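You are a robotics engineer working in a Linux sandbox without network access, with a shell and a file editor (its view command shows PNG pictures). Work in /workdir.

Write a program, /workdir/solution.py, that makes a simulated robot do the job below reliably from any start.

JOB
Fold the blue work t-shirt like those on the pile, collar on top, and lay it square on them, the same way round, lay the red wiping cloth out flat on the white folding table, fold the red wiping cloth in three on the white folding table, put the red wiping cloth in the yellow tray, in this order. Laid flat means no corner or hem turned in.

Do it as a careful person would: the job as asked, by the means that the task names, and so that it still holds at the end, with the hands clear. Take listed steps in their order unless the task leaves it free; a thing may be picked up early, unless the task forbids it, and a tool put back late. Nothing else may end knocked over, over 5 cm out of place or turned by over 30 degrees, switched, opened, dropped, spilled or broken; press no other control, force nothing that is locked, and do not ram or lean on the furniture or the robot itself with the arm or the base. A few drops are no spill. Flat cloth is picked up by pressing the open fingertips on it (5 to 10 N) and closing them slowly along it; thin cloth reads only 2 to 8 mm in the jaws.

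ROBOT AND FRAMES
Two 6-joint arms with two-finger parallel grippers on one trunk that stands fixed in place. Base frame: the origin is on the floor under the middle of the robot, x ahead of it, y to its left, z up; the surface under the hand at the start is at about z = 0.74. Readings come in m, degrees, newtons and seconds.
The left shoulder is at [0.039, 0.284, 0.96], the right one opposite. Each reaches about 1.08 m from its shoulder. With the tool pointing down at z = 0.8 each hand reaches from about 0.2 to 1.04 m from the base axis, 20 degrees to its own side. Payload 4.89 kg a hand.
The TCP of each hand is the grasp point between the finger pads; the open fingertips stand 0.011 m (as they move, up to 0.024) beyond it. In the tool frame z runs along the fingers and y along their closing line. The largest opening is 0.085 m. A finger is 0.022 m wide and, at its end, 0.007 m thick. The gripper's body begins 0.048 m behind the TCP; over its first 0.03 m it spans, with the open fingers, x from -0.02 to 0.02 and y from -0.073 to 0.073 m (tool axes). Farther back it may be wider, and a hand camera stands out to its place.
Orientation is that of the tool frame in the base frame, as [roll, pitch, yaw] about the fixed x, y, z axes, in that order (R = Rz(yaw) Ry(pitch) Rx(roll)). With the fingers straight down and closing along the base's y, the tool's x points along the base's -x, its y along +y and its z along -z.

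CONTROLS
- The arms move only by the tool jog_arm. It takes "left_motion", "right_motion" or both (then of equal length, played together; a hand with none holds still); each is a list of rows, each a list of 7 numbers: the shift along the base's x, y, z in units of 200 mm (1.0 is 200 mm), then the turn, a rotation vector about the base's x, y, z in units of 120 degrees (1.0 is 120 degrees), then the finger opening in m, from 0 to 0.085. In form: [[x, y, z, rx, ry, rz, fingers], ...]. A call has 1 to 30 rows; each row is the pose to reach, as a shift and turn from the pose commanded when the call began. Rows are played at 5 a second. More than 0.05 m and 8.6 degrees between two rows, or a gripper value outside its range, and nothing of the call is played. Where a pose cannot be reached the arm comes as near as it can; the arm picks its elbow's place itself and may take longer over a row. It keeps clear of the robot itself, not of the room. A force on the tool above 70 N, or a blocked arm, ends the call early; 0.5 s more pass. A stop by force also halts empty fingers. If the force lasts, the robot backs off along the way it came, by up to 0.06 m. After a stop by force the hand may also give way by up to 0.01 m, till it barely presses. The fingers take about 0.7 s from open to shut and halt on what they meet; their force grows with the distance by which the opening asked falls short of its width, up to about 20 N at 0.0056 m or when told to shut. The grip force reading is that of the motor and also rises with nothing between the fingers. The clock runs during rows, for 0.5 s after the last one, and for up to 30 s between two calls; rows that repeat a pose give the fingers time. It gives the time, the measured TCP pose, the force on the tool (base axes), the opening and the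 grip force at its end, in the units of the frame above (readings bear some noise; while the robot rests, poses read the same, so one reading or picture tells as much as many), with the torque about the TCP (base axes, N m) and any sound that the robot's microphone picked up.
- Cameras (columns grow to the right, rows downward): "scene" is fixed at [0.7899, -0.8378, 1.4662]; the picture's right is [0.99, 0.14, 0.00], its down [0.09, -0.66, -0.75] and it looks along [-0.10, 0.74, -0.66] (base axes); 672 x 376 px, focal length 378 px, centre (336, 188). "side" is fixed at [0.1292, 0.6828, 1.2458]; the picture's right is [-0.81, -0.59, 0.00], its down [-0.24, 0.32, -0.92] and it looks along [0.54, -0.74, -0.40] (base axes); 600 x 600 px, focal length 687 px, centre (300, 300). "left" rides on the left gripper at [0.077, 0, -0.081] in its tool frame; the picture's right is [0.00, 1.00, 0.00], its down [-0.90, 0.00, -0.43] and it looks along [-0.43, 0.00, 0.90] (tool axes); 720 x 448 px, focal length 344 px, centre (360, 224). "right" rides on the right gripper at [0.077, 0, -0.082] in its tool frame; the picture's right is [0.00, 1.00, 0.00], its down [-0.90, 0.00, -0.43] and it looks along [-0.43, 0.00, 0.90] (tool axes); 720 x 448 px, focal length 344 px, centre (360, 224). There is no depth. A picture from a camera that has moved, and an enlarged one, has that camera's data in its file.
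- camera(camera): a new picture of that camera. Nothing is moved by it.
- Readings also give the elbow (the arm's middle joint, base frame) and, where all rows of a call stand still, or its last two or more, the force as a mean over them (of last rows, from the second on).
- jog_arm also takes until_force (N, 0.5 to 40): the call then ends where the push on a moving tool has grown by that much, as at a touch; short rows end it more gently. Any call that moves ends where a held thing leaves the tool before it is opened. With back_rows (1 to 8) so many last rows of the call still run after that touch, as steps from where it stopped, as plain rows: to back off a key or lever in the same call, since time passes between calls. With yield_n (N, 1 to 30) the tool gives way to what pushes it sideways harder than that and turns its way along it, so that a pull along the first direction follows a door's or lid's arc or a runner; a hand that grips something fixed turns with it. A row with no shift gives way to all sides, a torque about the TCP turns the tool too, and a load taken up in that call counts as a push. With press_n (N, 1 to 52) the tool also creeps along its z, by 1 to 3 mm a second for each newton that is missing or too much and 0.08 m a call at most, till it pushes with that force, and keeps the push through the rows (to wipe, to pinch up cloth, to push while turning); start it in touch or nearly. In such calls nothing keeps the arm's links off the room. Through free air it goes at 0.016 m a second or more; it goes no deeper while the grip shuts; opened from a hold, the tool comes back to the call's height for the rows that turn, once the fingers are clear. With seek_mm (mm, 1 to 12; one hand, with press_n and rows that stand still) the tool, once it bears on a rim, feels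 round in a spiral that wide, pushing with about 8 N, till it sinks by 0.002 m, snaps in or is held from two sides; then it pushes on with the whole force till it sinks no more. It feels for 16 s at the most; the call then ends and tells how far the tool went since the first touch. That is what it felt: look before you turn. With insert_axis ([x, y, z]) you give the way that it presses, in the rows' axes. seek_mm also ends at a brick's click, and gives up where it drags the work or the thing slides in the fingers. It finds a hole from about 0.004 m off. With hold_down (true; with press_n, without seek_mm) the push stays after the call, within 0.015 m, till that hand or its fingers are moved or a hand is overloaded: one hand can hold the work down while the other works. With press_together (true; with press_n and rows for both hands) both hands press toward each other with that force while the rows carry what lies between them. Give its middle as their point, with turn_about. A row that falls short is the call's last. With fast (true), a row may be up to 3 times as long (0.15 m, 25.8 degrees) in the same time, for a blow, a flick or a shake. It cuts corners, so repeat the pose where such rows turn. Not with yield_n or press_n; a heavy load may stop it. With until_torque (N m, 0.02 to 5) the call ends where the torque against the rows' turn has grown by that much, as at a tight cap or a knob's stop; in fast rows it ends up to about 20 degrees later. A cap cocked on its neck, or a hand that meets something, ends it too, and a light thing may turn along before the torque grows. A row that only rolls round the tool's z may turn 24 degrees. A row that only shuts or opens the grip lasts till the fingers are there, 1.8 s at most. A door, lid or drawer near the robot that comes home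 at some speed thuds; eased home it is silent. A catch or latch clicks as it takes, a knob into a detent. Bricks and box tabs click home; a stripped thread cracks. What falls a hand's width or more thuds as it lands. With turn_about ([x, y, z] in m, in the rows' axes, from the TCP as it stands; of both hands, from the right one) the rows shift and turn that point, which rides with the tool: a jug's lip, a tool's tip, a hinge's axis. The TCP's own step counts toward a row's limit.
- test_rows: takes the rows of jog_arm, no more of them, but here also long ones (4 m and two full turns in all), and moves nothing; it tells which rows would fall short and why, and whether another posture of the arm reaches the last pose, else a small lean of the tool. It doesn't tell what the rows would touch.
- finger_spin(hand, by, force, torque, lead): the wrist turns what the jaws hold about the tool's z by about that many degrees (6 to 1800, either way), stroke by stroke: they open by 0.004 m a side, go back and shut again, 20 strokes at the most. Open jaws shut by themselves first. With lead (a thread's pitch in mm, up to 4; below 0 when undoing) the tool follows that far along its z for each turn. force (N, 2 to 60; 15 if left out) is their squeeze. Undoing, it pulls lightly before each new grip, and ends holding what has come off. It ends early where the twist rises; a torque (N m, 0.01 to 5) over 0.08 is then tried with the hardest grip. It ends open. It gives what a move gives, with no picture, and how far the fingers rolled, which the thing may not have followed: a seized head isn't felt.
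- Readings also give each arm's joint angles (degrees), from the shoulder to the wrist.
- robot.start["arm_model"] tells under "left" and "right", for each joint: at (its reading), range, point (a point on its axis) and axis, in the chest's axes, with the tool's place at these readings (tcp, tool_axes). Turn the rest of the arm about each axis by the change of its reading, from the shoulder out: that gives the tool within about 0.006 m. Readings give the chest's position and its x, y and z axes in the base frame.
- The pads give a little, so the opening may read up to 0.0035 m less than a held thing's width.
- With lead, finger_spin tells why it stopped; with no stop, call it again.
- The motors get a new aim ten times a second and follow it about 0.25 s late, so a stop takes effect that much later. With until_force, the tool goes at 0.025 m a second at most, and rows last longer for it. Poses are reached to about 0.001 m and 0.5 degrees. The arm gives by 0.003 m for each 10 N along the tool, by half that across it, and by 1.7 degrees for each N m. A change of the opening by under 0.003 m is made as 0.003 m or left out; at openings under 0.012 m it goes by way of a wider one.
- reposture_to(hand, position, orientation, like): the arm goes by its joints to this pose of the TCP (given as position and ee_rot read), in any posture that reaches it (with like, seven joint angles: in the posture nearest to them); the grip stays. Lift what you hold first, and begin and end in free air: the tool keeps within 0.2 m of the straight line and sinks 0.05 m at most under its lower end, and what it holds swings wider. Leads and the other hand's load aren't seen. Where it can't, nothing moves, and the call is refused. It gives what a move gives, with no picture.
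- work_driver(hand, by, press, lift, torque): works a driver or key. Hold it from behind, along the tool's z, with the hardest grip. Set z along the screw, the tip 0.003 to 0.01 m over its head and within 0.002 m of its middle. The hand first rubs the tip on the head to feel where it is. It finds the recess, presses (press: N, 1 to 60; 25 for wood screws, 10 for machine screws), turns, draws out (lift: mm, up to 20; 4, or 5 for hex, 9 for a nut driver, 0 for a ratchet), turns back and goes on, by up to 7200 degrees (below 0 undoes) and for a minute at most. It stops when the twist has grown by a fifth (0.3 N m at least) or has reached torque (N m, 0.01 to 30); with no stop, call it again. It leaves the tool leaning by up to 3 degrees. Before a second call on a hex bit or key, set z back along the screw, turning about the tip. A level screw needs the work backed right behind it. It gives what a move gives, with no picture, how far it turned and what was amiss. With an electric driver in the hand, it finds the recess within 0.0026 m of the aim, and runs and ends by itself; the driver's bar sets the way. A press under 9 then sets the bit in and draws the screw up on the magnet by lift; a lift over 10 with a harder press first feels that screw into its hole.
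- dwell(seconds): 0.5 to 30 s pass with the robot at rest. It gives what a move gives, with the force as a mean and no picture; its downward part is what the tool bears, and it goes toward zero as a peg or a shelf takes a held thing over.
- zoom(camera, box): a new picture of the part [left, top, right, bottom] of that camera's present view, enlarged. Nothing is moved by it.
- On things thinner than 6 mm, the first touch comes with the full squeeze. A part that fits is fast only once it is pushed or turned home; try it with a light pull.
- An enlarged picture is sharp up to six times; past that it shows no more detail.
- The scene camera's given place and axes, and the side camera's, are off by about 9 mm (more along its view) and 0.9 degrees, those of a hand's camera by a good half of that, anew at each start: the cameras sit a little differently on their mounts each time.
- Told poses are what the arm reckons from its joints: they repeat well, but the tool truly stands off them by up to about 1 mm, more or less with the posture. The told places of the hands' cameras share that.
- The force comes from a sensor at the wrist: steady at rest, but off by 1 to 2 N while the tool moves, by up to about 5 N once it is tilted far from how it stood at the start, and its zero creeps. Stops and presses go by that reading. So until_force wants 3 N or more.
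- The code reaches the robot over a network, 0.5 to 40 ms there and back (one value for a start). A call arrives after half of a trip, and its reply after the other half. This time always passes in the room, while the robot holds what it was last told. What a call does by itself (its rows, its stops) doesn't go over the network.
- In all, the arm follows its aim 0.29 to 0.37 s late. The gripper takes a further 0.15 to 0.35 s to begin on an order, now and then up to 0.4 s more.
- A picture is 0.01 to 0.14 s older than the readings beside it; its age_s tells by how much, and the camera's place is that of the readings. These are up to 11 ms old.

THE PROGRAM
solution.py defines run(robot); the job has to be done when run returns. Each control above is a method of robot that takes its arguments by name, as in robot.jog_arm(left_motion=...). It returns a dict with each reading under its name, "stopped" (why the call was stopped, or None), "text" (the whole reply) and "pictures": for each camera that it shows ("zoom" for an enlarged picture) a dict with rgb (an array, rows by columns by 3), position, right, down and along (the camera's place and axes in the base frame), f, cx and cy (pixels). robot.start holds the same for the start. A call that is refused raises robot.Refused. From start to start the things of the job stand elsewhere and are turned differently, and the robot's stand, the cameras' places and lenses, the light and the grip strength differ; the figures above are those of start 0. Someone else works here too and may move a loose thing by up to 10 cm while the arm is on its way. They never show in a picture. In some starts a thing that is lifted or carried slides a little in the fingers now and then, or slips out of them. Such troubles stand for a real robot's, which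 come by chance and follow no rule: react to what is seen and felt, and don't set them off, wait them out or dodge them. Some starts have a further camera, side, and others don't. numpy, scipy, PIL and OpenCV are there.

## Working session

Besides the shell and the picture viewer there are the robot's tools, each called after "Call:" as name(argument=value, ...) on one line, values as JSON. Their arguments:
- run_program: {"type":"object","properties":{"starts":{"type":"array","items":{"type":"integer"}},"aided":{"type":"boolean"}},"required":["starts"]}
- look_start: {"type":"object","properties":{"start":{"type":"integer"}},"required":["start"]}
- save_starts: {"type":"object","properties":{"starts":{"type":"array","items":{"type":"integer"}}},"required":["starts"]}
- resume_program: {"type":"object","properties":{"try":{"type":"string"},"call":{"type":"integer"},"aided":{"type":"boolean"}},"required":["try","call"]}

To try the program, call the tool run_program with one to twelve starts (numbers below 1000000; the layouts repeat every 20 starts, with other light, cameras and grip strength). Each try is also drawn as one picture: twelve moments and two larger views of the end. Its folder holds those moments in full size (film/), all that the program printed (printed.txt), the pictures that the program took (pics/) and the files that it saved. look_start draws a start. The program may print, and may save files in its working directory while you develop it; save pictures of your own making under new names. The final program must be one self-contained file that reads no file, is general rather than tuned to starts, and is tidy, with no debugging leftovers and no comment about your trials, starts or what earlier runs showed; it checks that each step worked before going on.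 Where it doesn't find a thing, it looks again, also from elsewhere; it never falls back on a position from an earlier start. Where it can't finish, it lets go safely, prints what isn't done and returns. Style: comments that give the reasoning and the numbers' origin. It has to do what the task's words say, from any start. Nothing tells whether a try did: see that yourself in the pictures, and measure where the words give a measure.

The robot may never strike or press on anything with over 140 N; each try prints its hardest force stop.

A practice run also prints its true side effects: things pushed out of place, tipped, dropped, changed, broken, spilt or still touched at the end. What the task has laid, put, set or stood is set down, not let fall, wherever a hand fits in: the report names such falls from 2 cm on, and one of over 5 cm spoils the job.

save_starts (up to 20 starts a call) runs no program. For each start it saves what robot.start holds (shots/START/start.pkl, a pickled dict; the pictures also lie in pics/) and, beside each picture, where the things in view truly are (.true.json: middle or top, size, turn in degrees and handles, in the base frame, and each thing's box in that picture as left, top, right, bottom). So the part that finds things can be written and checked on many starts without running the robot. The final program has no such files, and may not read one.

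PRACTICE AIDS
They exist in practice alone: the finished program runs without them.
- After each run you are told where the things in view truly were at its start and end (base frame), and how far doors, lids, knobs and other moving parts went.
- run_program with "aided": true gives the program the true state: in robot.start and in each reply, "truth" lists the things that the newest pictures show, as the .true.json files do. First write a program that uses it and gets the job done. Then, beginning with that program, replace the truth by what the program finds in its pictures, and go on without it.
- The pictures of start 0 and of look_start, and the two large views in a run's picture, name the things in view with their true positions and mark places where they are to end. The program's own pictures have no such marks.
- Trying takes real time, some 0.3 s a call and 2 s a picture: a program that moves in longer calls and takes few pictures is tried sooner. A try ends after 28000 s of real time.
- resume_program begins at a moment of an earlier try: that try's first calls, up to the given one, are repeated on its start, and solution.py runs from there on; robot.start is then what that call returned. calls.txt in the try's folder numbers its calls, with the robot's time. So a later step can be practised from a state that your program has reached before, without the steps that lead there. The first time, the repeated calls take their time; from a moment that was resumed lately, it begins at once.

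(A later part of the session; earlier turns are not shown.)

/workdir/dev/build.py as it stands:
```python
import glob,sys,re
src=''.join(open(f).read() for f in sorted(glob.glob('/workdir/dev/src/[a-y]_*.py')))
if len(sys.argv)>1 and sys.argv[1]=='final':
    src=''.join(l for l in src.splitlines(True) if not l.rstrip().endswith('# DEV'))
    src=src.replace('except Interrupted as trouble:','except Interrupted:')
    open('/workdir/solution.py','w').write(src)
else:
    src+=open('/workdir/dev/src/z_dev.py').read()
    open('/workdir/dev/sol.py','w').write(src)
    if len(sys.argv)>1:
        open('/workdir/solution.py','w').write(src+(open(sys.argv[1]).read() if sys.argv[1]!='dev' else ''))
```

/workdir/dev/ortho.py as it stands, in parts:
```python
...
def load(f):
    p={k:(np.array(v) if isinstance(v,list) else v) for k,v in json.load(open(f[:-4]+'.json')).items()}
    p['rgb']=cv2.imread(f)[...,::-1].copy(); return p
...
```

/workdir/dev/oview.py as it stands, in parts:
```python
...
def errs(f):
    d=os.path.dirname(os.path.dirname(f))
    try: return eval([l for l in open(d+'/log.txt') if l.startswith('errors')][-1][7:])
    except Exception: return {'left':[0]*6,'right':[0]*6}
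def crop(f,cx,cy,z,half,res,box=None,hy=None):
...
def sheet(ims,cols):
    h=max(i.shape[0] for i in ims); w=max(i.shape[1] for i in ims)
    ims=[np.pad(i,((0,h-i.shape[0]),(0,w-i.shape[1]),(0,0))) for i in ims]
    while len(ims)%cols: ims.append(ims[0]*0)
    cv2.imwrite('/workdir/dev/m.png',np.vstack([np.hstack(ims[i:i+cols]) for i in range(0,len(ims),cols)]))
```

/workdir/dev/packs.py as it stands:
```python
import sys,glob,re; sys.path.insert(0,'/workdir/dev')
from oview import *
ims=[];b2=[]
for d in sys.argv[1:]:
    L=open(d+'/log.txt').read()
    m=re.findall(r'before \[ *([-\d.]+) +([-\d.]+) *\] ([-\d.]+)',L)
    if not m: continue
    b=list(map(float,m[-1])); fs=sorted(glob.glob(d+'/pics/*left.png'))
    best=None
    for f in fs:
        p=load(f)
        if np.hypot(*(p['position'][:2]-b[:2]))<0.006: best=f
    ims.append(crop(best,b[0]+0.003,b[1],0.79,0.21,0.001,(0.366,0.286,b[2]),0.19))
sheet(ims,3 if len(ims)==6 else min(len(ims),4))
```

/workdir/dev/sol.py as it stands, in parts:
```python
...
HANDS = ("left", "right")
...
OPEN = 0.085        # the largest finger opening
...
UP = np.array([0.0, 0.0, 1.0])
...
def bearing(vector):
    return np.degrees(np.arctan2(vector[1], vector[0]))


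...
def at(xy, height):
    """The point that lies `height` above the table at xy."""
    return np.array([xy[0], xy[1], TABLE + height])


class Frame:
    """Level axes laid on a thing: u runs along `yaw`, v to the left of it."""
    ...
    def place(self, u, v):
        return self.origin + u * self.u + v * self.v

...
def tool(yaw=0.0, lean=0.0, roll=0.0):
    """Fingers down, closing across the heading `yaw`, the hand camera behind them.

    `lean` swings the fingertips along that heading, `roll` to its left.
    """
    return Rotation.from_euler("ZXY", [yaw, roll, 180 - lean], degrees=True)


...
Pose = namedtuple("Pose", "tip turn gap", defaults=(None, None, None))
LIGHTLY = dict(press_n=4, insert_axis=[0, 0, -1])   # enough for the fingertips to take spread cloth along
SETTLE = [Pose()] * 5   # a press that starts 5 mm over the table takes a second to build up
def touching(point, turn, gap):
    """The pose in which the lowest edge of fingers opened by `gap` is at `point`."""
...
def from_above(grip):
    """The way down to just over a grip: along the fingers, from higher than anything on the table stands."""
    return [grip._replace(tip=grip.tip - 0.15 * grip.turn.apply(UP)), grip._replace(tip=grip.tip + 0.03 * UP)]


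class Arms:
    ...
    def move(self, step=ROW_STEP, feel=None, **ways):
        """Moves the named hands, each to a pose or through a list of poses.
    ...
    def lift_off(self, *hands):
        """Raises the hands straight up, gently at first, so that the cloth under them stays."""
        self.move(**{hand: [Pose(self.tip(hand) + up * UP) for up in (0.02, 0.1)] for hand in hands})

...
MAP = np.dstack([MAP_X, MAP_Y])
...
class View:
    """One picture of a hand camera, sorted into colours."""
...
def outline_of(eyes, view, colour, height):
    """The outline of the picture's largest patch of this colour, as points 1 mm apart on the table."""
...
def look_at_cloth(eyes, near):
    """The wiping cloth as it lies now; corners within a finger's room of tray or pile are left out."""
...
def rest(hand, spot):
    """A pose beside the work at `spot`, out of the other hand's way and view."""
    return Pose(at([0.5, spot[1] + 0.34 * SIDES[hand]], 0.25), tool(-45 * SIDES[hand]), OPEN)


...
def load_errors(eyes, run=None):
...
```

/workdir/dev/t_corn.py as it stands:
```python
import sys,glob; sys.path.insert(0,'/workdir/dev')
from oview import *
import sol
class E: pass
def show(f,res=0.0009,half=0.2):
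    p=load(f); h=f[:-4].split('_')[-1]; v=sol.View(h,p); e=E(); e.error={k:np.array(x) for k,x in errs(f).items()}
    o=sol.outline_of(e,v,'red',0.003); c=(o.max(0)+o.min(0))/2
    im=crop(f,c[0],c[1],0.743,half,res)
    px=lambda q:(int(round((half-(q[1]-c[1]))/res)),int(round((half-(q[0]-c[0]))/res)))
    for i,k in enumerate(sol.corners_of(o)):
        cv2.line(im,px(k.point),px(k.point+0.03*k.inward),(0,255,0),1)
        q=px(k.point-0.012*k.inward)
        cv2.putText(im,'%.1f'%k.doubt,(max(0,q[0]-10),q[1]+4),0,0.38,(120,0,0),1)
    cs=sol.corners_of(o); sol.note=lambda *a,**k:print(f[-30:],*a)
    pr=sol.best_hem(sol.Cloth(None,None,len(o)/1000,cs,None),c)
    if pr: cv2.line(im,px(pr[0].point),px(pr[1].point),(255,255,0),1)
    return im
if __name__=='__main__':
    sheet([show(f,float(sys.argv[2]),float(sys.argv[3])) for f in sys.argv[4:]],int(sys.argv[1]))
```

```bash
cd /workdir; sed -n 160,176p runs/090_start335/log.txt | cut -c1-190; cat dev/seq.py | head -30; python3 dev/packs.py runs/090_*
```

```text
cloth [ 0.849 -0.374] area 0.0252 box 19.25 0.109 0.267 fill 0.871 shade 0 corners
blunt
pairs
336.9 real   2 rows  3 l [0.5   0.502 0.99 ] err 0.000 F [-1.0, 0.3, 0.0] gap 0.0832   
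339.6 real   2 rows 10 r [ 0.826 -0.31   0.794] err 0.000 F [0.3, 0.4, 1.2] gap 0.0600   
340.7 real   1 rows  2 r [ 0.826 -0.31   0.764] err 0.000 F [0.1, -0.3, 1.1] gap 0.0600   
344.0 real   3 rows  7 r [ 0.826 -0.31   0.753] err 0.010 F [0.8, 0.3, 0.8] gap 0.0000 {'press_n': 7, 'insert_axis': [0, 0, -1]}  
trouble again r0
346.3 real   2 rows  4 r [ 0.826 -0.31   0.768] err 0.000 F [0.0, -0.5, -0.1] gap 0.0603   
347.2 real   1 rows  1 r [ 0.826 -0.31   0.764] err 0.001 F [0.0, -0.3, 0.8] gap 0.0603   
350.5 real   4 rows  7 r [ 0.826 -0.31   0.751] err 0.013 F [0.2, 0.8, 1.4] gap 0.0000 {'press_n': 7, 'insert_axis': [0, 0, -1]}  
trouble a pinch stayed empty
353.0 real   2 rows  4 l [0.5   0.502 0.99 ] err 0.000 F [-0.8, -0.1, 0.2] gap 0.0832 r [ 0.826 -0.31   0.751] err 0.000 F [-0.2, 0.8, 1.2] gap 0.0400 {'until_force': 40}  
358.3 real   4 rows  3 l [0.461 0.495 0.99 ] err 0.001 F [-0.8, 0.2, 0.3] gap 0.0832 r [ 0.786 -0.315  0.86 ] err 0.000 F [-0.2, -0.2, -0.2] gap 0.0400 {'until_force': 40}  
359.6 real   1 rows  3 l [0.501 0.402 0.99 ] err 0.001 F [-0.9, 0.3, 0.0] gap 0.0832   
362.9 real   3 rows 13 r [0.537 0.049 1.164] err 0.001 F [0.0, 0.0, 1.6] gap 0.0853   
366.0 real   3 rows 11 r [ 0.741 -0.326  1.174] err 0.001 F [0.9, 0.7, 0.4] gap 0.0853   
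"""seq.py COLS RES HALF run [first [last]]: the cloth's looks of a run in order"""
import sys,glob; sys.path.insert(0,'/workdir/dev')
from t_corn import *
import io,contextlib
ims=[]
for a in sys.argv[4:]:
    d,*r=a.split(':'); got=[]
    for f in sorted(glob.glob('/workdir/runs/'+d+'/pics/*right.png')):
        p=load(f)
        if abs(p['position'][2]-1.28)<0.004 and not f.endswith('000_right.png'): got.append(f)
    got=got[int(r[0]):int(r[1])] if r else got
    for f in got:
        try:
            with contextlib.redirect_stdout(io.StringIO()): ims.append(show(f,float(sys.argv[2]),float(sys.argv[3])))
        except Exception as e: pass
sheet(ims,int(sys.argv[1]))
```

View /workdir/dev/m.png

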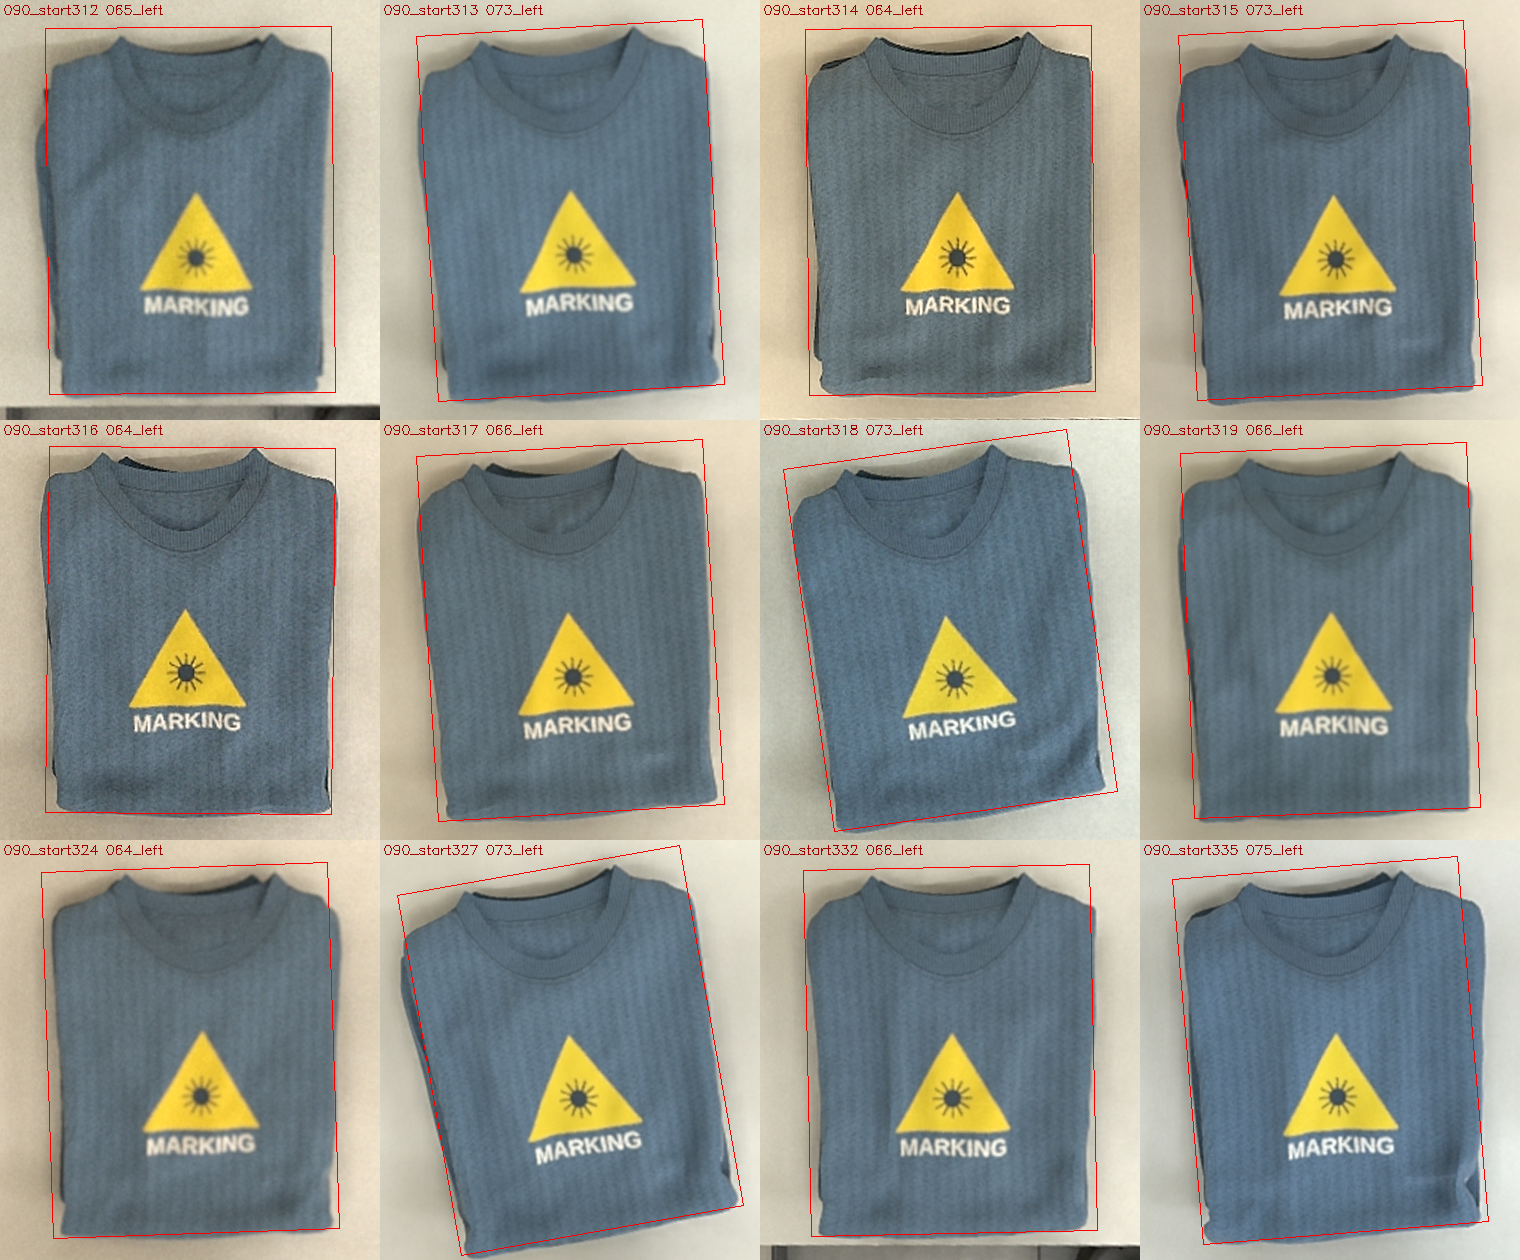

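```bash
cd /workdir/dev; python3 seq.py 10 0.0026 0.2 090_start313
```

```text
(no output)
```

View /workdir/dev/m.png

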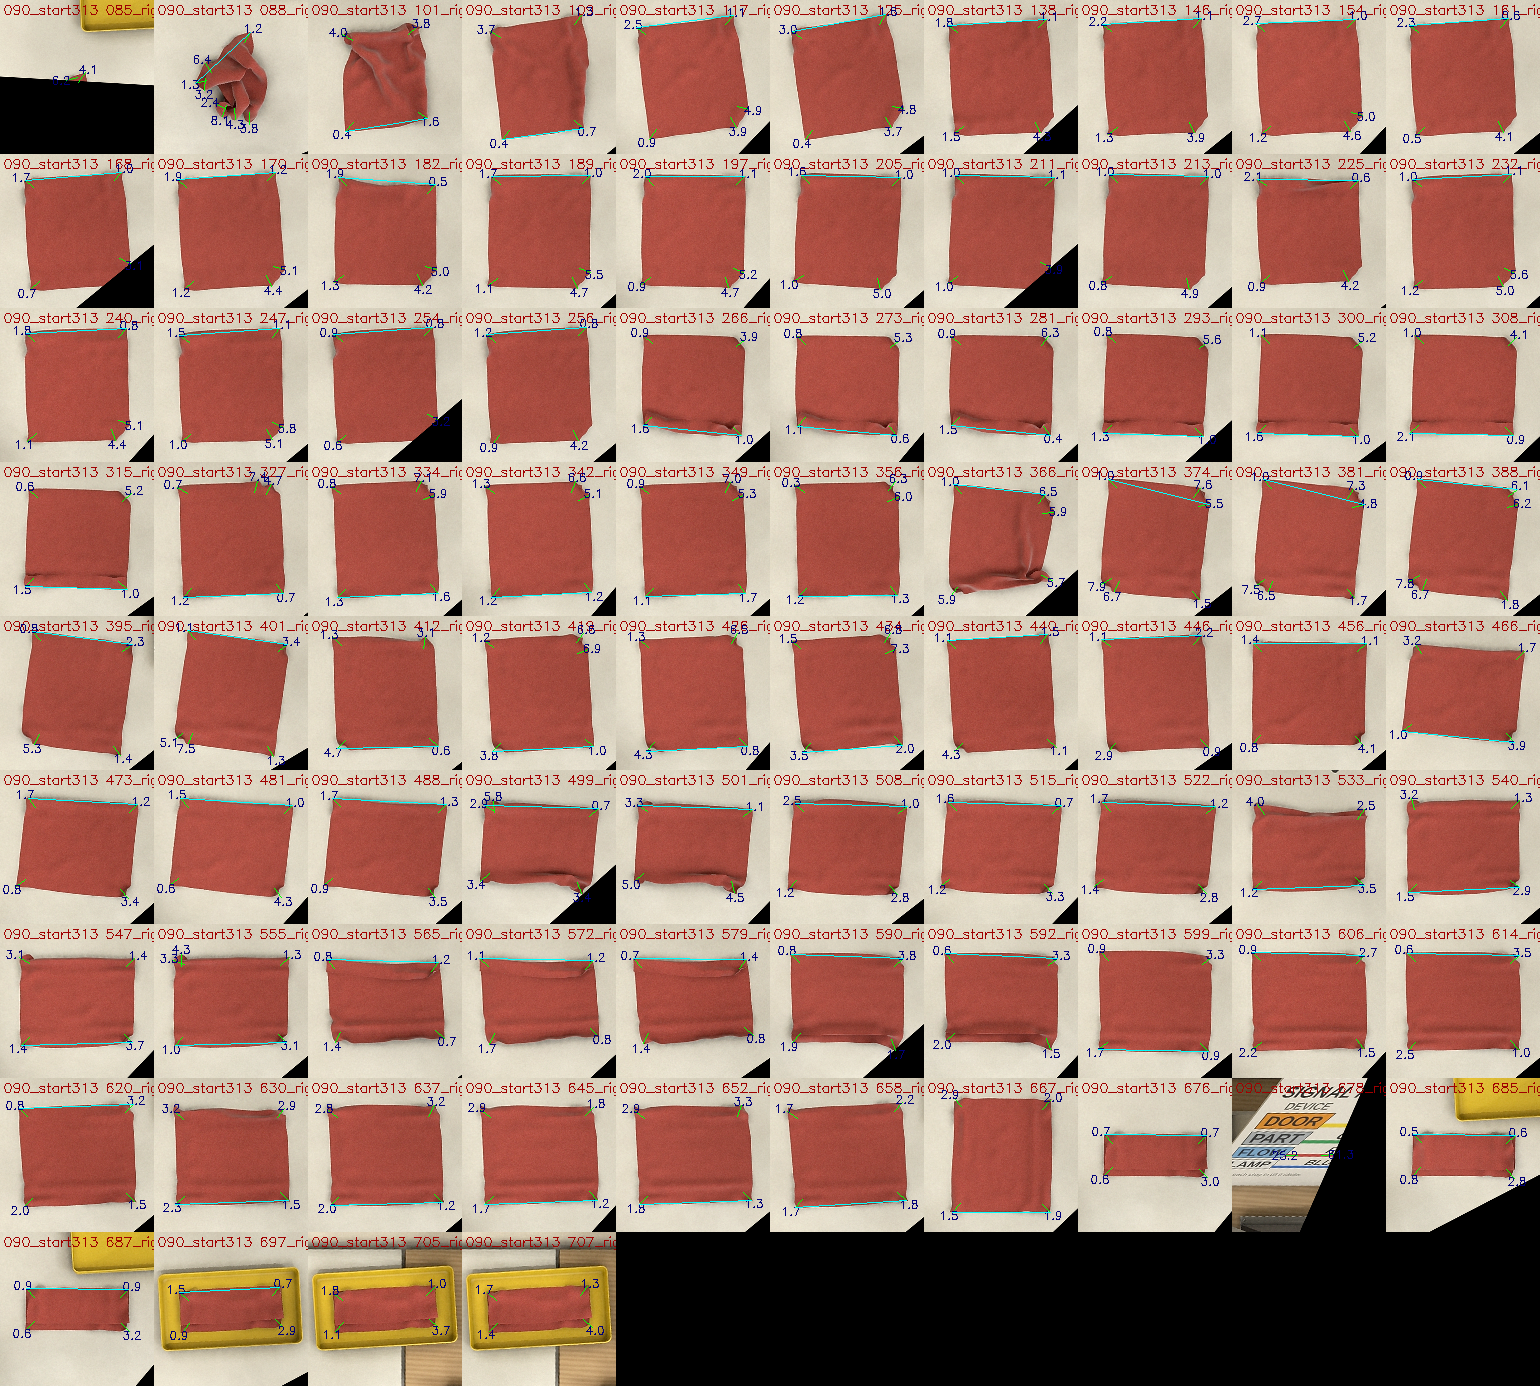

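```bash
cd /workdir/dev; cat > lays.py <<'EOF'
"""lays.py MAXCOLS RUN...: the cloth before each lay, with the grips; one row a run"""
import sys,glob,re; sys.path.insert(0,'/workdir/dev')
from oview import *
import sol
class E: pass
def row(d,n,res=0.002):
    got=[f for f in sorted(glob.glob(d+'/pics/*right.png')) if abs(load(f)['position'][2]-1.28)<0.004 and not f.endswith('000_right.png')]
    e=E(); e.error={h:np.array(x) for h,x in errs(got[0]).items()}
    info=[]
    for f in got:
        o=sol.outline_of(e,sol.View('right',load(f)),'red',0.003)
        info.append((f,None,0) if o is None or len(o)<10 else (f,(o.max(0)+o.min(0))/2,cv2.contourArea(o.astype('f4'))))
    k=0; last=None; grips=[]; ims=[]; tag=''
    def draw(text):
        f,c,_=last; im=crop(f,c[0],c[1],0.743,0.19,res)
        for g in grips: cv2.circle(im,(int((0.19-(g[1]-c[1]))/res),int((0.19-(g[0]-c[0]))/res)),5,(255,255,0),-1)
        im[:18]=255; cv2.putText(im,d[-12:].replace('_start',' ')+' '+text,(3,13),0,0.45,(0,0,0),1); ims.append(im)
    for l in open(d+'/log.txt'):
        m=re.match(r'cloth \[ *([-\d.]+) +([-\d.]+) *\] area ([\d.]+)',l)
        if m:
            x,y,A=map(float,m.groups())
            if A<0.033 and last and last[2]>0.07: grips=[]; draw('END'); break
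            for j in range(k,min(k+5,len(info))):
                if info[j][1] is not None and np.linalg.norm(info[j][1]-[x,y])<0.05 and abs(info[j][2]-A)<0.0025:
                    k=j+1; last=info[j]; break
            grips=[]
        if "'press_n': 7" in l and last: grips+=[tuple(map(float,g)) for g in re.findall(r'[lr] \[ *([-\d.]+) +([-\d.]+)',l)]
        if l.startswith('remedy'): tag=l.split()[1]
        if l.startswith('apart') and last: draw(tag); tag=''
    ims=ims[1:n+1]
    return ims+[ims[0]*0]*(n-len(ims))
n=int(sys.argv[1]); sheet(sum((row('/workdir/runs/'+d.replace('_','_start'),n) for d in sys.argv[2:]),[]),n)
EOF
python3 lays.py 8 089_304 090_318 090_324 084_214 084_217 088_227 088_252 087_255
```

```text
(no output)
```

View /workdir/dev/m.png

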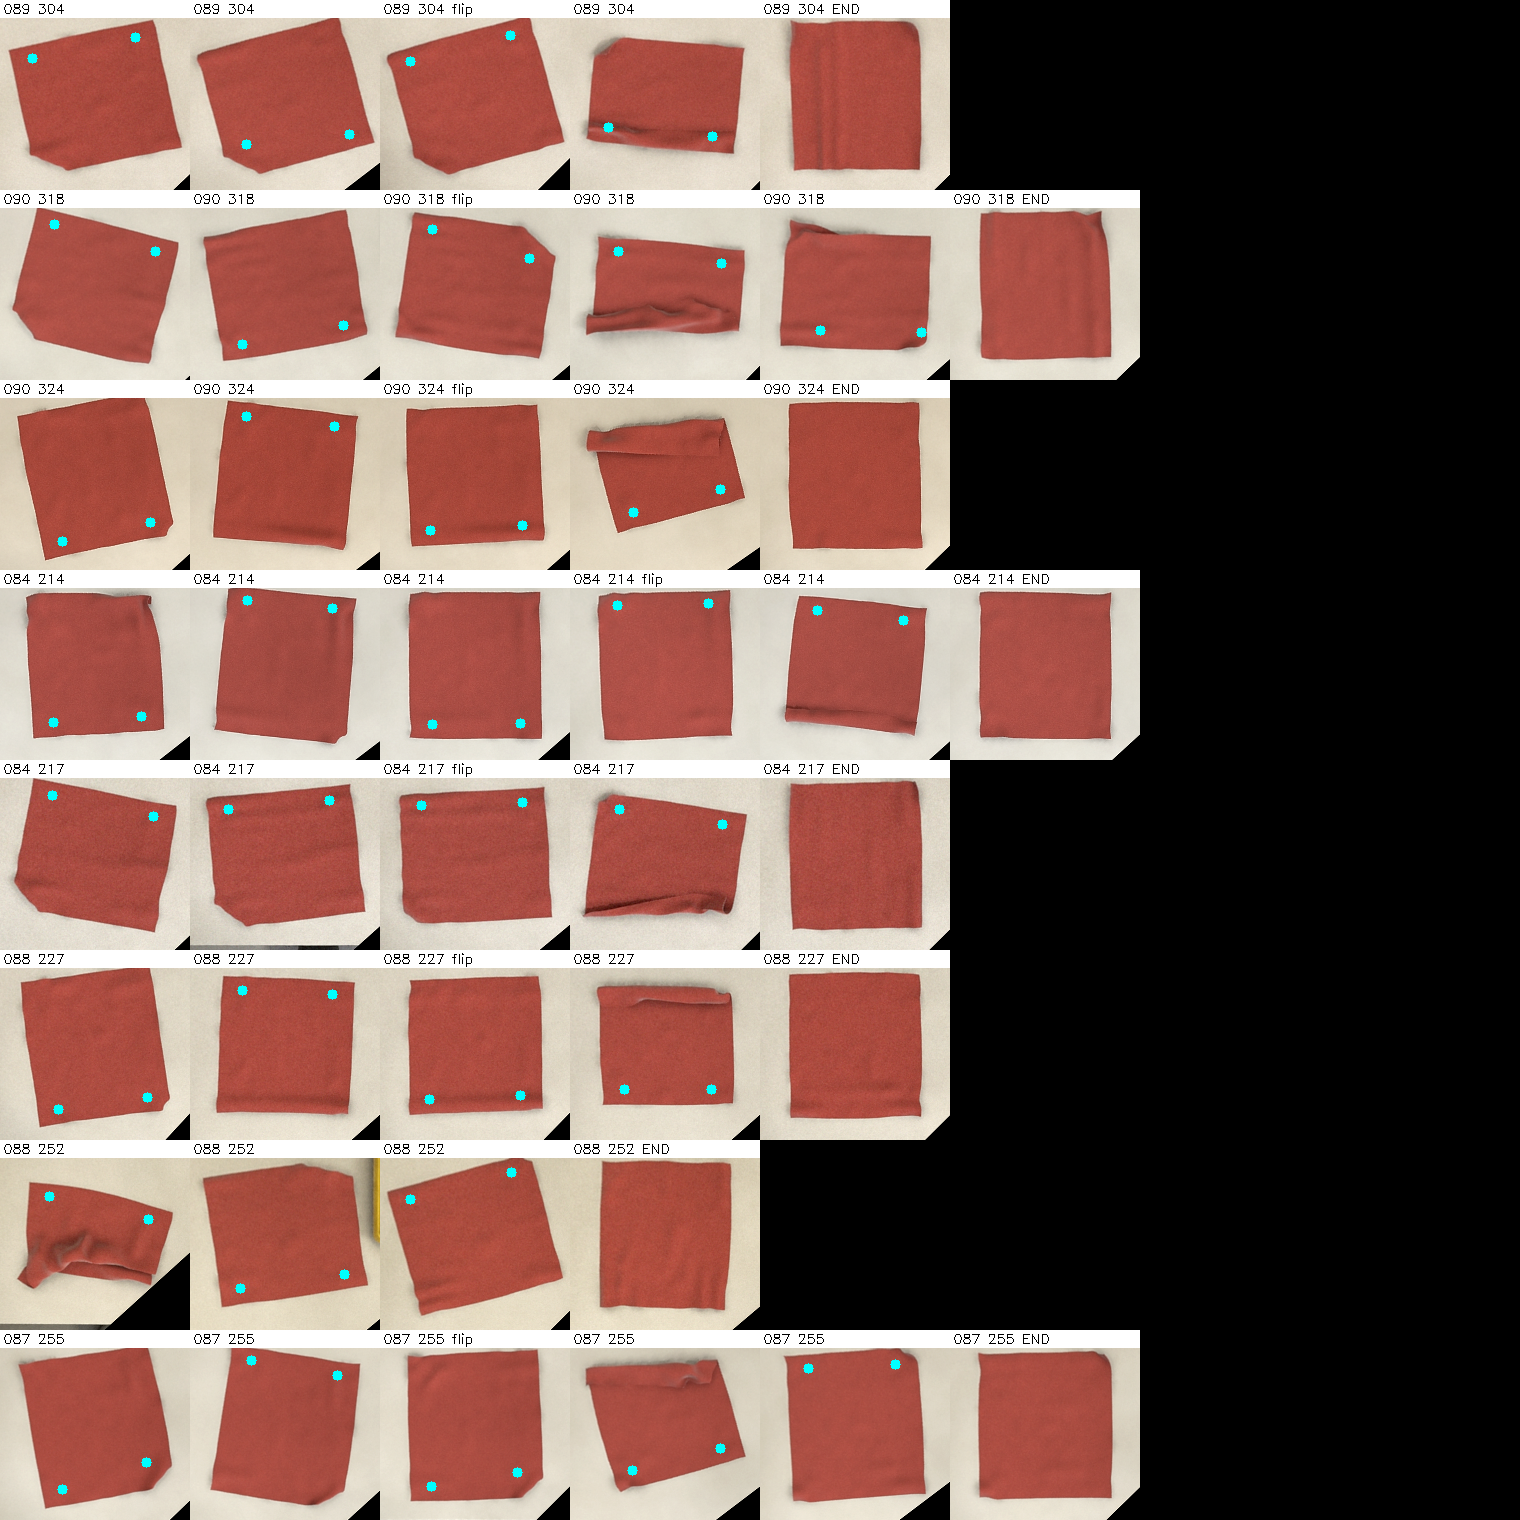

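```bash
cd /workdir; grep -n '' runs/089_start304/calls.txt | sed -n '236,252p' | cut -c1-110; grep -n -B3 -A8 '^brush' runs/089_start304/log.txt | tail -13 | cut -c1-120; cat dev/e17.py | head -20
```

```text
236:236 506.0 s jog_arm
237:237 508.6 s jog_arm
238:238 508.6 s camera
239:239 512.1 s jog_arm
240:240 514.7 s jog_arm
241:241 516.2 s jog_arm
242:242 519.0 s jog_arm
243:243 522.0 s jog_arm
244:244 522.0 s camera
245:245 525.9 s jog_arm
246:246 526.9 s jog_arm
247:247 528.5 s jog_arm
248:248 532.1 s jog_arm
249:249 533.3 s jog_arm
250:250 536.1 s jog_arm
251:251 540.6 s jog_arm
252:252 541.8 s jog_arm
--
265-506.0 real   1 rows  3 r [ 0.504 -0.128  0.827] err 0.003 F [1.1, -0.1, -0.4] gap 0.0851   
266-508.6 real   1 rows 10 r [0.534 0.029 1.156] err 0.000 F [0.6, 0.2, -0.1] gap 0.0851   
267-cloth [0.504 0.003] area 0.0745 box -1.5 0.257 0.299 fill 0.969 shade 0 corners 0.9 0.9 1.1 3.1
268:brush 1
269-512.1 real   3 rows 13 l [0.586 0.101 0.77 ] err 0.000 F [0.1, -0.5, 0.3] gap 0.0000 r [ 0.581 -0.1    0.771] err 0.
270-514.7 real   4 rows 10 l [0.666 0.177 0.743] err 0.001 F [-0.5, -0.3, 0.2] gap 0.0000 r [ 0.657 -0.179  0.743] err 0
271-516.2 real   2 rows  3 l [0.666 0.176 0.84 ] err 0.000 F [0.3, -0.1, -0.8] gap 0.0000 r [ 0.657 -0.179  0.84 ] err 0
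272-519.0 real   2 rows 11 l [0.499 0.351 0.99 ] err 0.001 F [0.2, -0.4, 0.1] gap 0.0851   
273-522.0 real   2 rows 12 r [0.533 0.031 1.157] err 0.000 F [0.6, -0.4, -0.3] gap 0.0851   
274-cloth [0.568 0.066] area 0.0758 box -2.75 0.262 0.297 fill 0.972 shade 0 corners 0.6 0.8 0.9 1.8
275-round -87.25
276-525.9 real   3 rows 14 l [0.501 0.136 0.764] err 0.000 F [0.0, -0.9, 0.7] gap 0.0851 r [ 0.637 -0.005  0.763] err 0.

def state_of(name):
    import re
    L = open('/workdir/runs/%s/log.txt' % name).read().split('\nbefore')[0]
    num = lambda s: [float(x) for x in re.findall(r'-?\d+\.?\d*', s)]
    p = num(re.findall(r'^pile (.*)', L, re.M)[-1]); h = num(re.findall(r'^height (.*)', L, re.M)[-1])[0]
    yaw = num(re.findall(r'^shirt (.*)', L, re.M)[0])[2]
    return Box(Frame(p[:2], p[2]), p[3], p[4]), h, yaw

def print_area(eyes, view, z):
    blue, _ = eyes.chart([view], "blue", z); yellow, _ = eyes.chart([view], "yellow", z)
    return max(area(p) for p in patches(ndimage.binary_fill_holes(yellow & ndimage.binary_fill_holes(blue)), 0.001))

@guarded
def run(arms, eyes):
    load_errors(eyes)
    pile, height, yaw = state_of('084_start212')
    frame = Frame((arms.tip('left')[:2] + arms.tip('right')[:2]) / 2, yaw); fold = middle = 0
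    sides = {hand: frame.local(arms.tip(hand)[:2])[1] - middle for hand in HANDS}
    def station(base, u, v, up, roll):
```

```bash
cd /workdir/dev; cat > e18.py <<'EOF'

def worst(cloth):
    box = cloth.box
    uv = max(product((1, -1), repeat=2), key=lambda s: np.linalg.norm(MAP[cloth.mask] - box.frame.place(s[0] * box.length / 2, s[1] * box.width / 2), axis=1).min())
    return uv

def iron(arms, eyes, cloth, end, side, spot, dwell, press):
    box = cloth.box
    hand, other = HANDS[::side]
    corner = box.frame.place(end * box.length / 2, side * box.width / 2)
    out = Frame(corner, box.frame.yaw + bearing((end, side)))
    turn = tool((out.yaw + 90) % 180 - 90)
    hold = touching(at(box.frame.place(end * 0.03, -side * 0.07), 0.006), tool(), OPEN)
    start = Pose(at(out.place(-0.07, 0), 0.03), turn, 0.0)
    arms.move(**{other: from_above(hold), hand: [start._replace(tip=start.tip + 0.06 * UP), start]})
    arms.move(step=0.025, **{other: hold})
    arms.move(feel=dict(LIGHTLY, hold_down=True), **{other: SETTLE})
    arms.move(step=0.01, **{hand: [Pose(at(out.place(-0.07, 0), 0.003)), Pose(at(out.place(-0.016, 0), 0.003))]})
    if press:
        arms.move(feel=dict(press_n=press, insert_axis=[0, 0, -1]), **{hand: [Pose()] * int(5 * dwell)})
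    else:
        arms.move(step=0.01, **{hand: Pose(at(out.place(0.03, 0), 0.003))})
    arms.lift_off(*HANDS)
    arms.move(left=rest("left", spot))
    return look_at_cloth(eyes, box.frame.origin)

@guarded
def run(arms, eyes):
    load_errors(eyes)
    spot = np.array([0.55, 0.01])
    cloth = look_at_cloth(eyes, spot)
    end, side = worst(cloth)
    show = lambda t, c: print(t, c.box.frame.origin.round(3), [round(1000 * k.blunt) for k in c.corners[:4]], [round(float(k.doubt), 1) for k in c.corners[:4]])
    show('start', cloth)
    for dwell, press in ((0, 0), (5, 10), (5, 10)):
        cloth = iron(arms, eyes, cloth, end, side, spot, dwell, press); show((dwell, press), cloth)
    arms.robot.dwell(seconds=10); show('later', look_at_cloth(eyes, cloth.box.frame.origin))
EOF
python3 build.py e18.py
```

```text
(no output)
```

Call:
resume_program(try="089_start304", call=238, aided=true)

```text
start 304: the program ran to its end; ended at 579 s after 32 calls; force stops 0; side effects: none; picture: runs/091_start304/film.png
truly, at the start (base frame, m): blue work t-shirt middle [0.618, 0.16, 0.742], its own corners (two of the hem, then the upper outer ends) [[0.251, 0.409, 0.742], [0.251, -0.089, 0.742], [0.8, -0.202, 0.741], [0.8, 0.522, 0.741]], the middle of its top edge [0.932, 0.16, 0.742], 100% lying open; red wiping cloth middle [0.482, -0.21, 0.757], its own corners [[0.422, -0.155, 0.741], [0.376, -0.246, 0.741], [0.614, -0.257, 0.773], [0.478, -0.1, 0.741]], 33% lying open; white folding table top [0.605, 0.162, 0.74], turned 90.0 degrees; wiper tray top [0.755, -0.345, 0.744], turned -90.0 degrees; yellow tray middle [0.755, -0.345, 0.755], turned -90.0 degrees
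truly, at the end (base frame, m): blue work t-shirt middle [0.426, 0.614, 0.792], its own corners (two of the hem, then the upper outer ends) [[0.567, 0.69, 0.801], [0.584, 0.55, 0.788], [0.509, 0.617, 0.786], [0.508, 0.594, 0.796]], the middle of its top edge [0.602, 0.603, 0.781], 28% lying open; red wiping cloth middle [0.547, 0.056, 0.742], its own corners [[0.651, -0.093, 0.749], [0.4, -0.075, 0.748], [0.452, 0.211, 0.764], [0.692, 0.183, 0.762]], 94% lying open; white folding table top [0.605, 0.162, 0.74], turned 90.0 degrees; wiper tray top [0.755, -0.345, 0.744], turned -90.0 degrees; folded blue t-shirt middle [0.447, 0.606, 0.769], turned -90.0 degrees; folded blue t-shirt middle [0.452, 0.611, 0.75], turned -93.0 degrees
start [0.504 0.003] [1, 0, 2, 13] [0.8, 0.9, 1.3, 2.7]
(0, 0) [0.54  0.046] [1, 1, 1, 3] [0.5, 0.9, 1.2, 2.3]
(5, 10) [0.545 0.05 ] [0, 2, 1, 5] [0.9, 1.0, 1.1, 1.9]
(5, 10) [0.55  0.056] [1, 0, 2, 5] [0.9, 1.0, 1.0, 1.9]
later [0.55  0.056] [1, 2, 0, 6] [0.8, 1.0, 1.1, 1.6]
```

```bash
cd /workdir/dev; grep 'TRUTH red\|^cloth\|press_n' ../runs/091_start304/log.txt | cut -c1-230; cp ../runs/089_start304/log.txt /tmp/l; python3 build.py; python3 - <<'EOF'
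from oview import *
import glob
fs=[f for f in sorted(glob.glob('../runs/091_start304/pics/*right.png')) if abs(load(f)['position'][2]-1.28)<0.004][-5:]
cs=[(0.504,0.003),(0.54,0.046),(0.545,0.05),(0.55,0.056),(0.55,0.056)]
sheet([crop(f,*c,0.743,0.18,0.0012) for f,c in zip(fs,cs)],5)
EOF
```

```text
   TRUTH red wipin centre [0.501, 0.003, 0.743] own_corners [[0.624, -0.147, 0.75], [0.37, -0.139, 0.748], [0.389, 0.151, 0.765], [0.61, 0.127, 0.774]] corners [[0.37, -0.139, 0.748], [0.624, -0.147, 0.75], [0.622, 0.119, 0.764], 
cloth [0.504 0.003] area 0.0743 box -1.5 0.257 0.299 fill 0.967 shade 0 corners 0.8 0.9 1.3 2.7
515.8 real   4 rows  5 r [ 0.533 -0.067  0.728] err 0.004 F [0.3, -0.5, 5.3] gap 0.0851 {'press_n': 4, 'insert_axis': [0, 0, -1], 'hold_down': True}  
   TRUTH red wipin centre [0.537, 0.048, 0.743] own_corners [[0.646, -0.096, 0.749], [0.396, -0.088, 0.747], [0.44, 0.201, 0.764], [0.677, 0.177, 0.763]] corners [[0.396, -0.088, 0.747], [0.646, -0.096, 0.749], [0.677, 0.177, 0.76
cloth [0.54  0.046] area 0.0715 box -6.75 0.257 0.301 fill 0.926 shade 0 corners 0.5 0.9 1.2 2.3
532.3 real   3 rows  5 r [ 0.562 -0.027  0.728] err 0.005 F [0.1, -0.5, 4.9] gap 0.0851 {'press_n': 4, 'insert_axis': [0, 0, -1], 'hold_down': True}  
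540.3 real  14 rows 25 l [0.674 0.171 0.741] err 0.002 F [-2.3, -0.2, 10.6] gap 0.0000 {'press_n': 10, 'insert_axis': [0, 0, -1]}  
   TRUTH red wipin centre [0.541, 0.051, 0.742] own_corners [[0.646, -0.096, 0.749], [0.397, -0.083, 0.748], [0.443, 0.205, 0.764], [0.684, 0.18, 0.763]] corners [[0.397, -0.083, 0.748], [0.646, -0.096, 0.749], [0.684, 0.18, 0.763
cloth [0.545 0.05 ] area 0.0724 box -7. 0.261 0.302 fill 0.919 shade 0 corners 0.9 1.0 1.1 1.9
552.7 real   3 rows  5 r [ 0.566 -0.023  0.729] err 0.004 F [0.9, 0.0, 4.3] gap 0.0851 {'press_n': 4, 'insert_axis': [0, 0, -1], 'hold_down': True}  
560.7 real  19 rows 25 l [0.68  0.174 0.741] err 0.003 F [-1.0, -2.3, 10.9] gap 0.0000 {'press_n': 10, 'insert_axis': [0, 0, -1]}  
   TRUTH red wipin centre [0.547, 0.056, 0.742] own_corners [[0.651, -0.093, 0.749], [0.4, -0.075, 0.748], [0.452, 0.211, 0.764], [0.692, 0.183, 0.762]] corners [[0.4, -0.075, 0.748], [0.651, -0.093, 0.749], [0.692, 0.183, 0.762],
cloth [0.55  0.056] area 0.0724 box -8.75 0.259 0.305 fill 0.918 shade 0 corners 0.9 1.0 1.0 1.9
cloth [0.55  0.056] area 0.0724 box -7.75 0.262 0.301 fill 0.92 shade 0 corners 0.8 1.0 1.1 1.6
```

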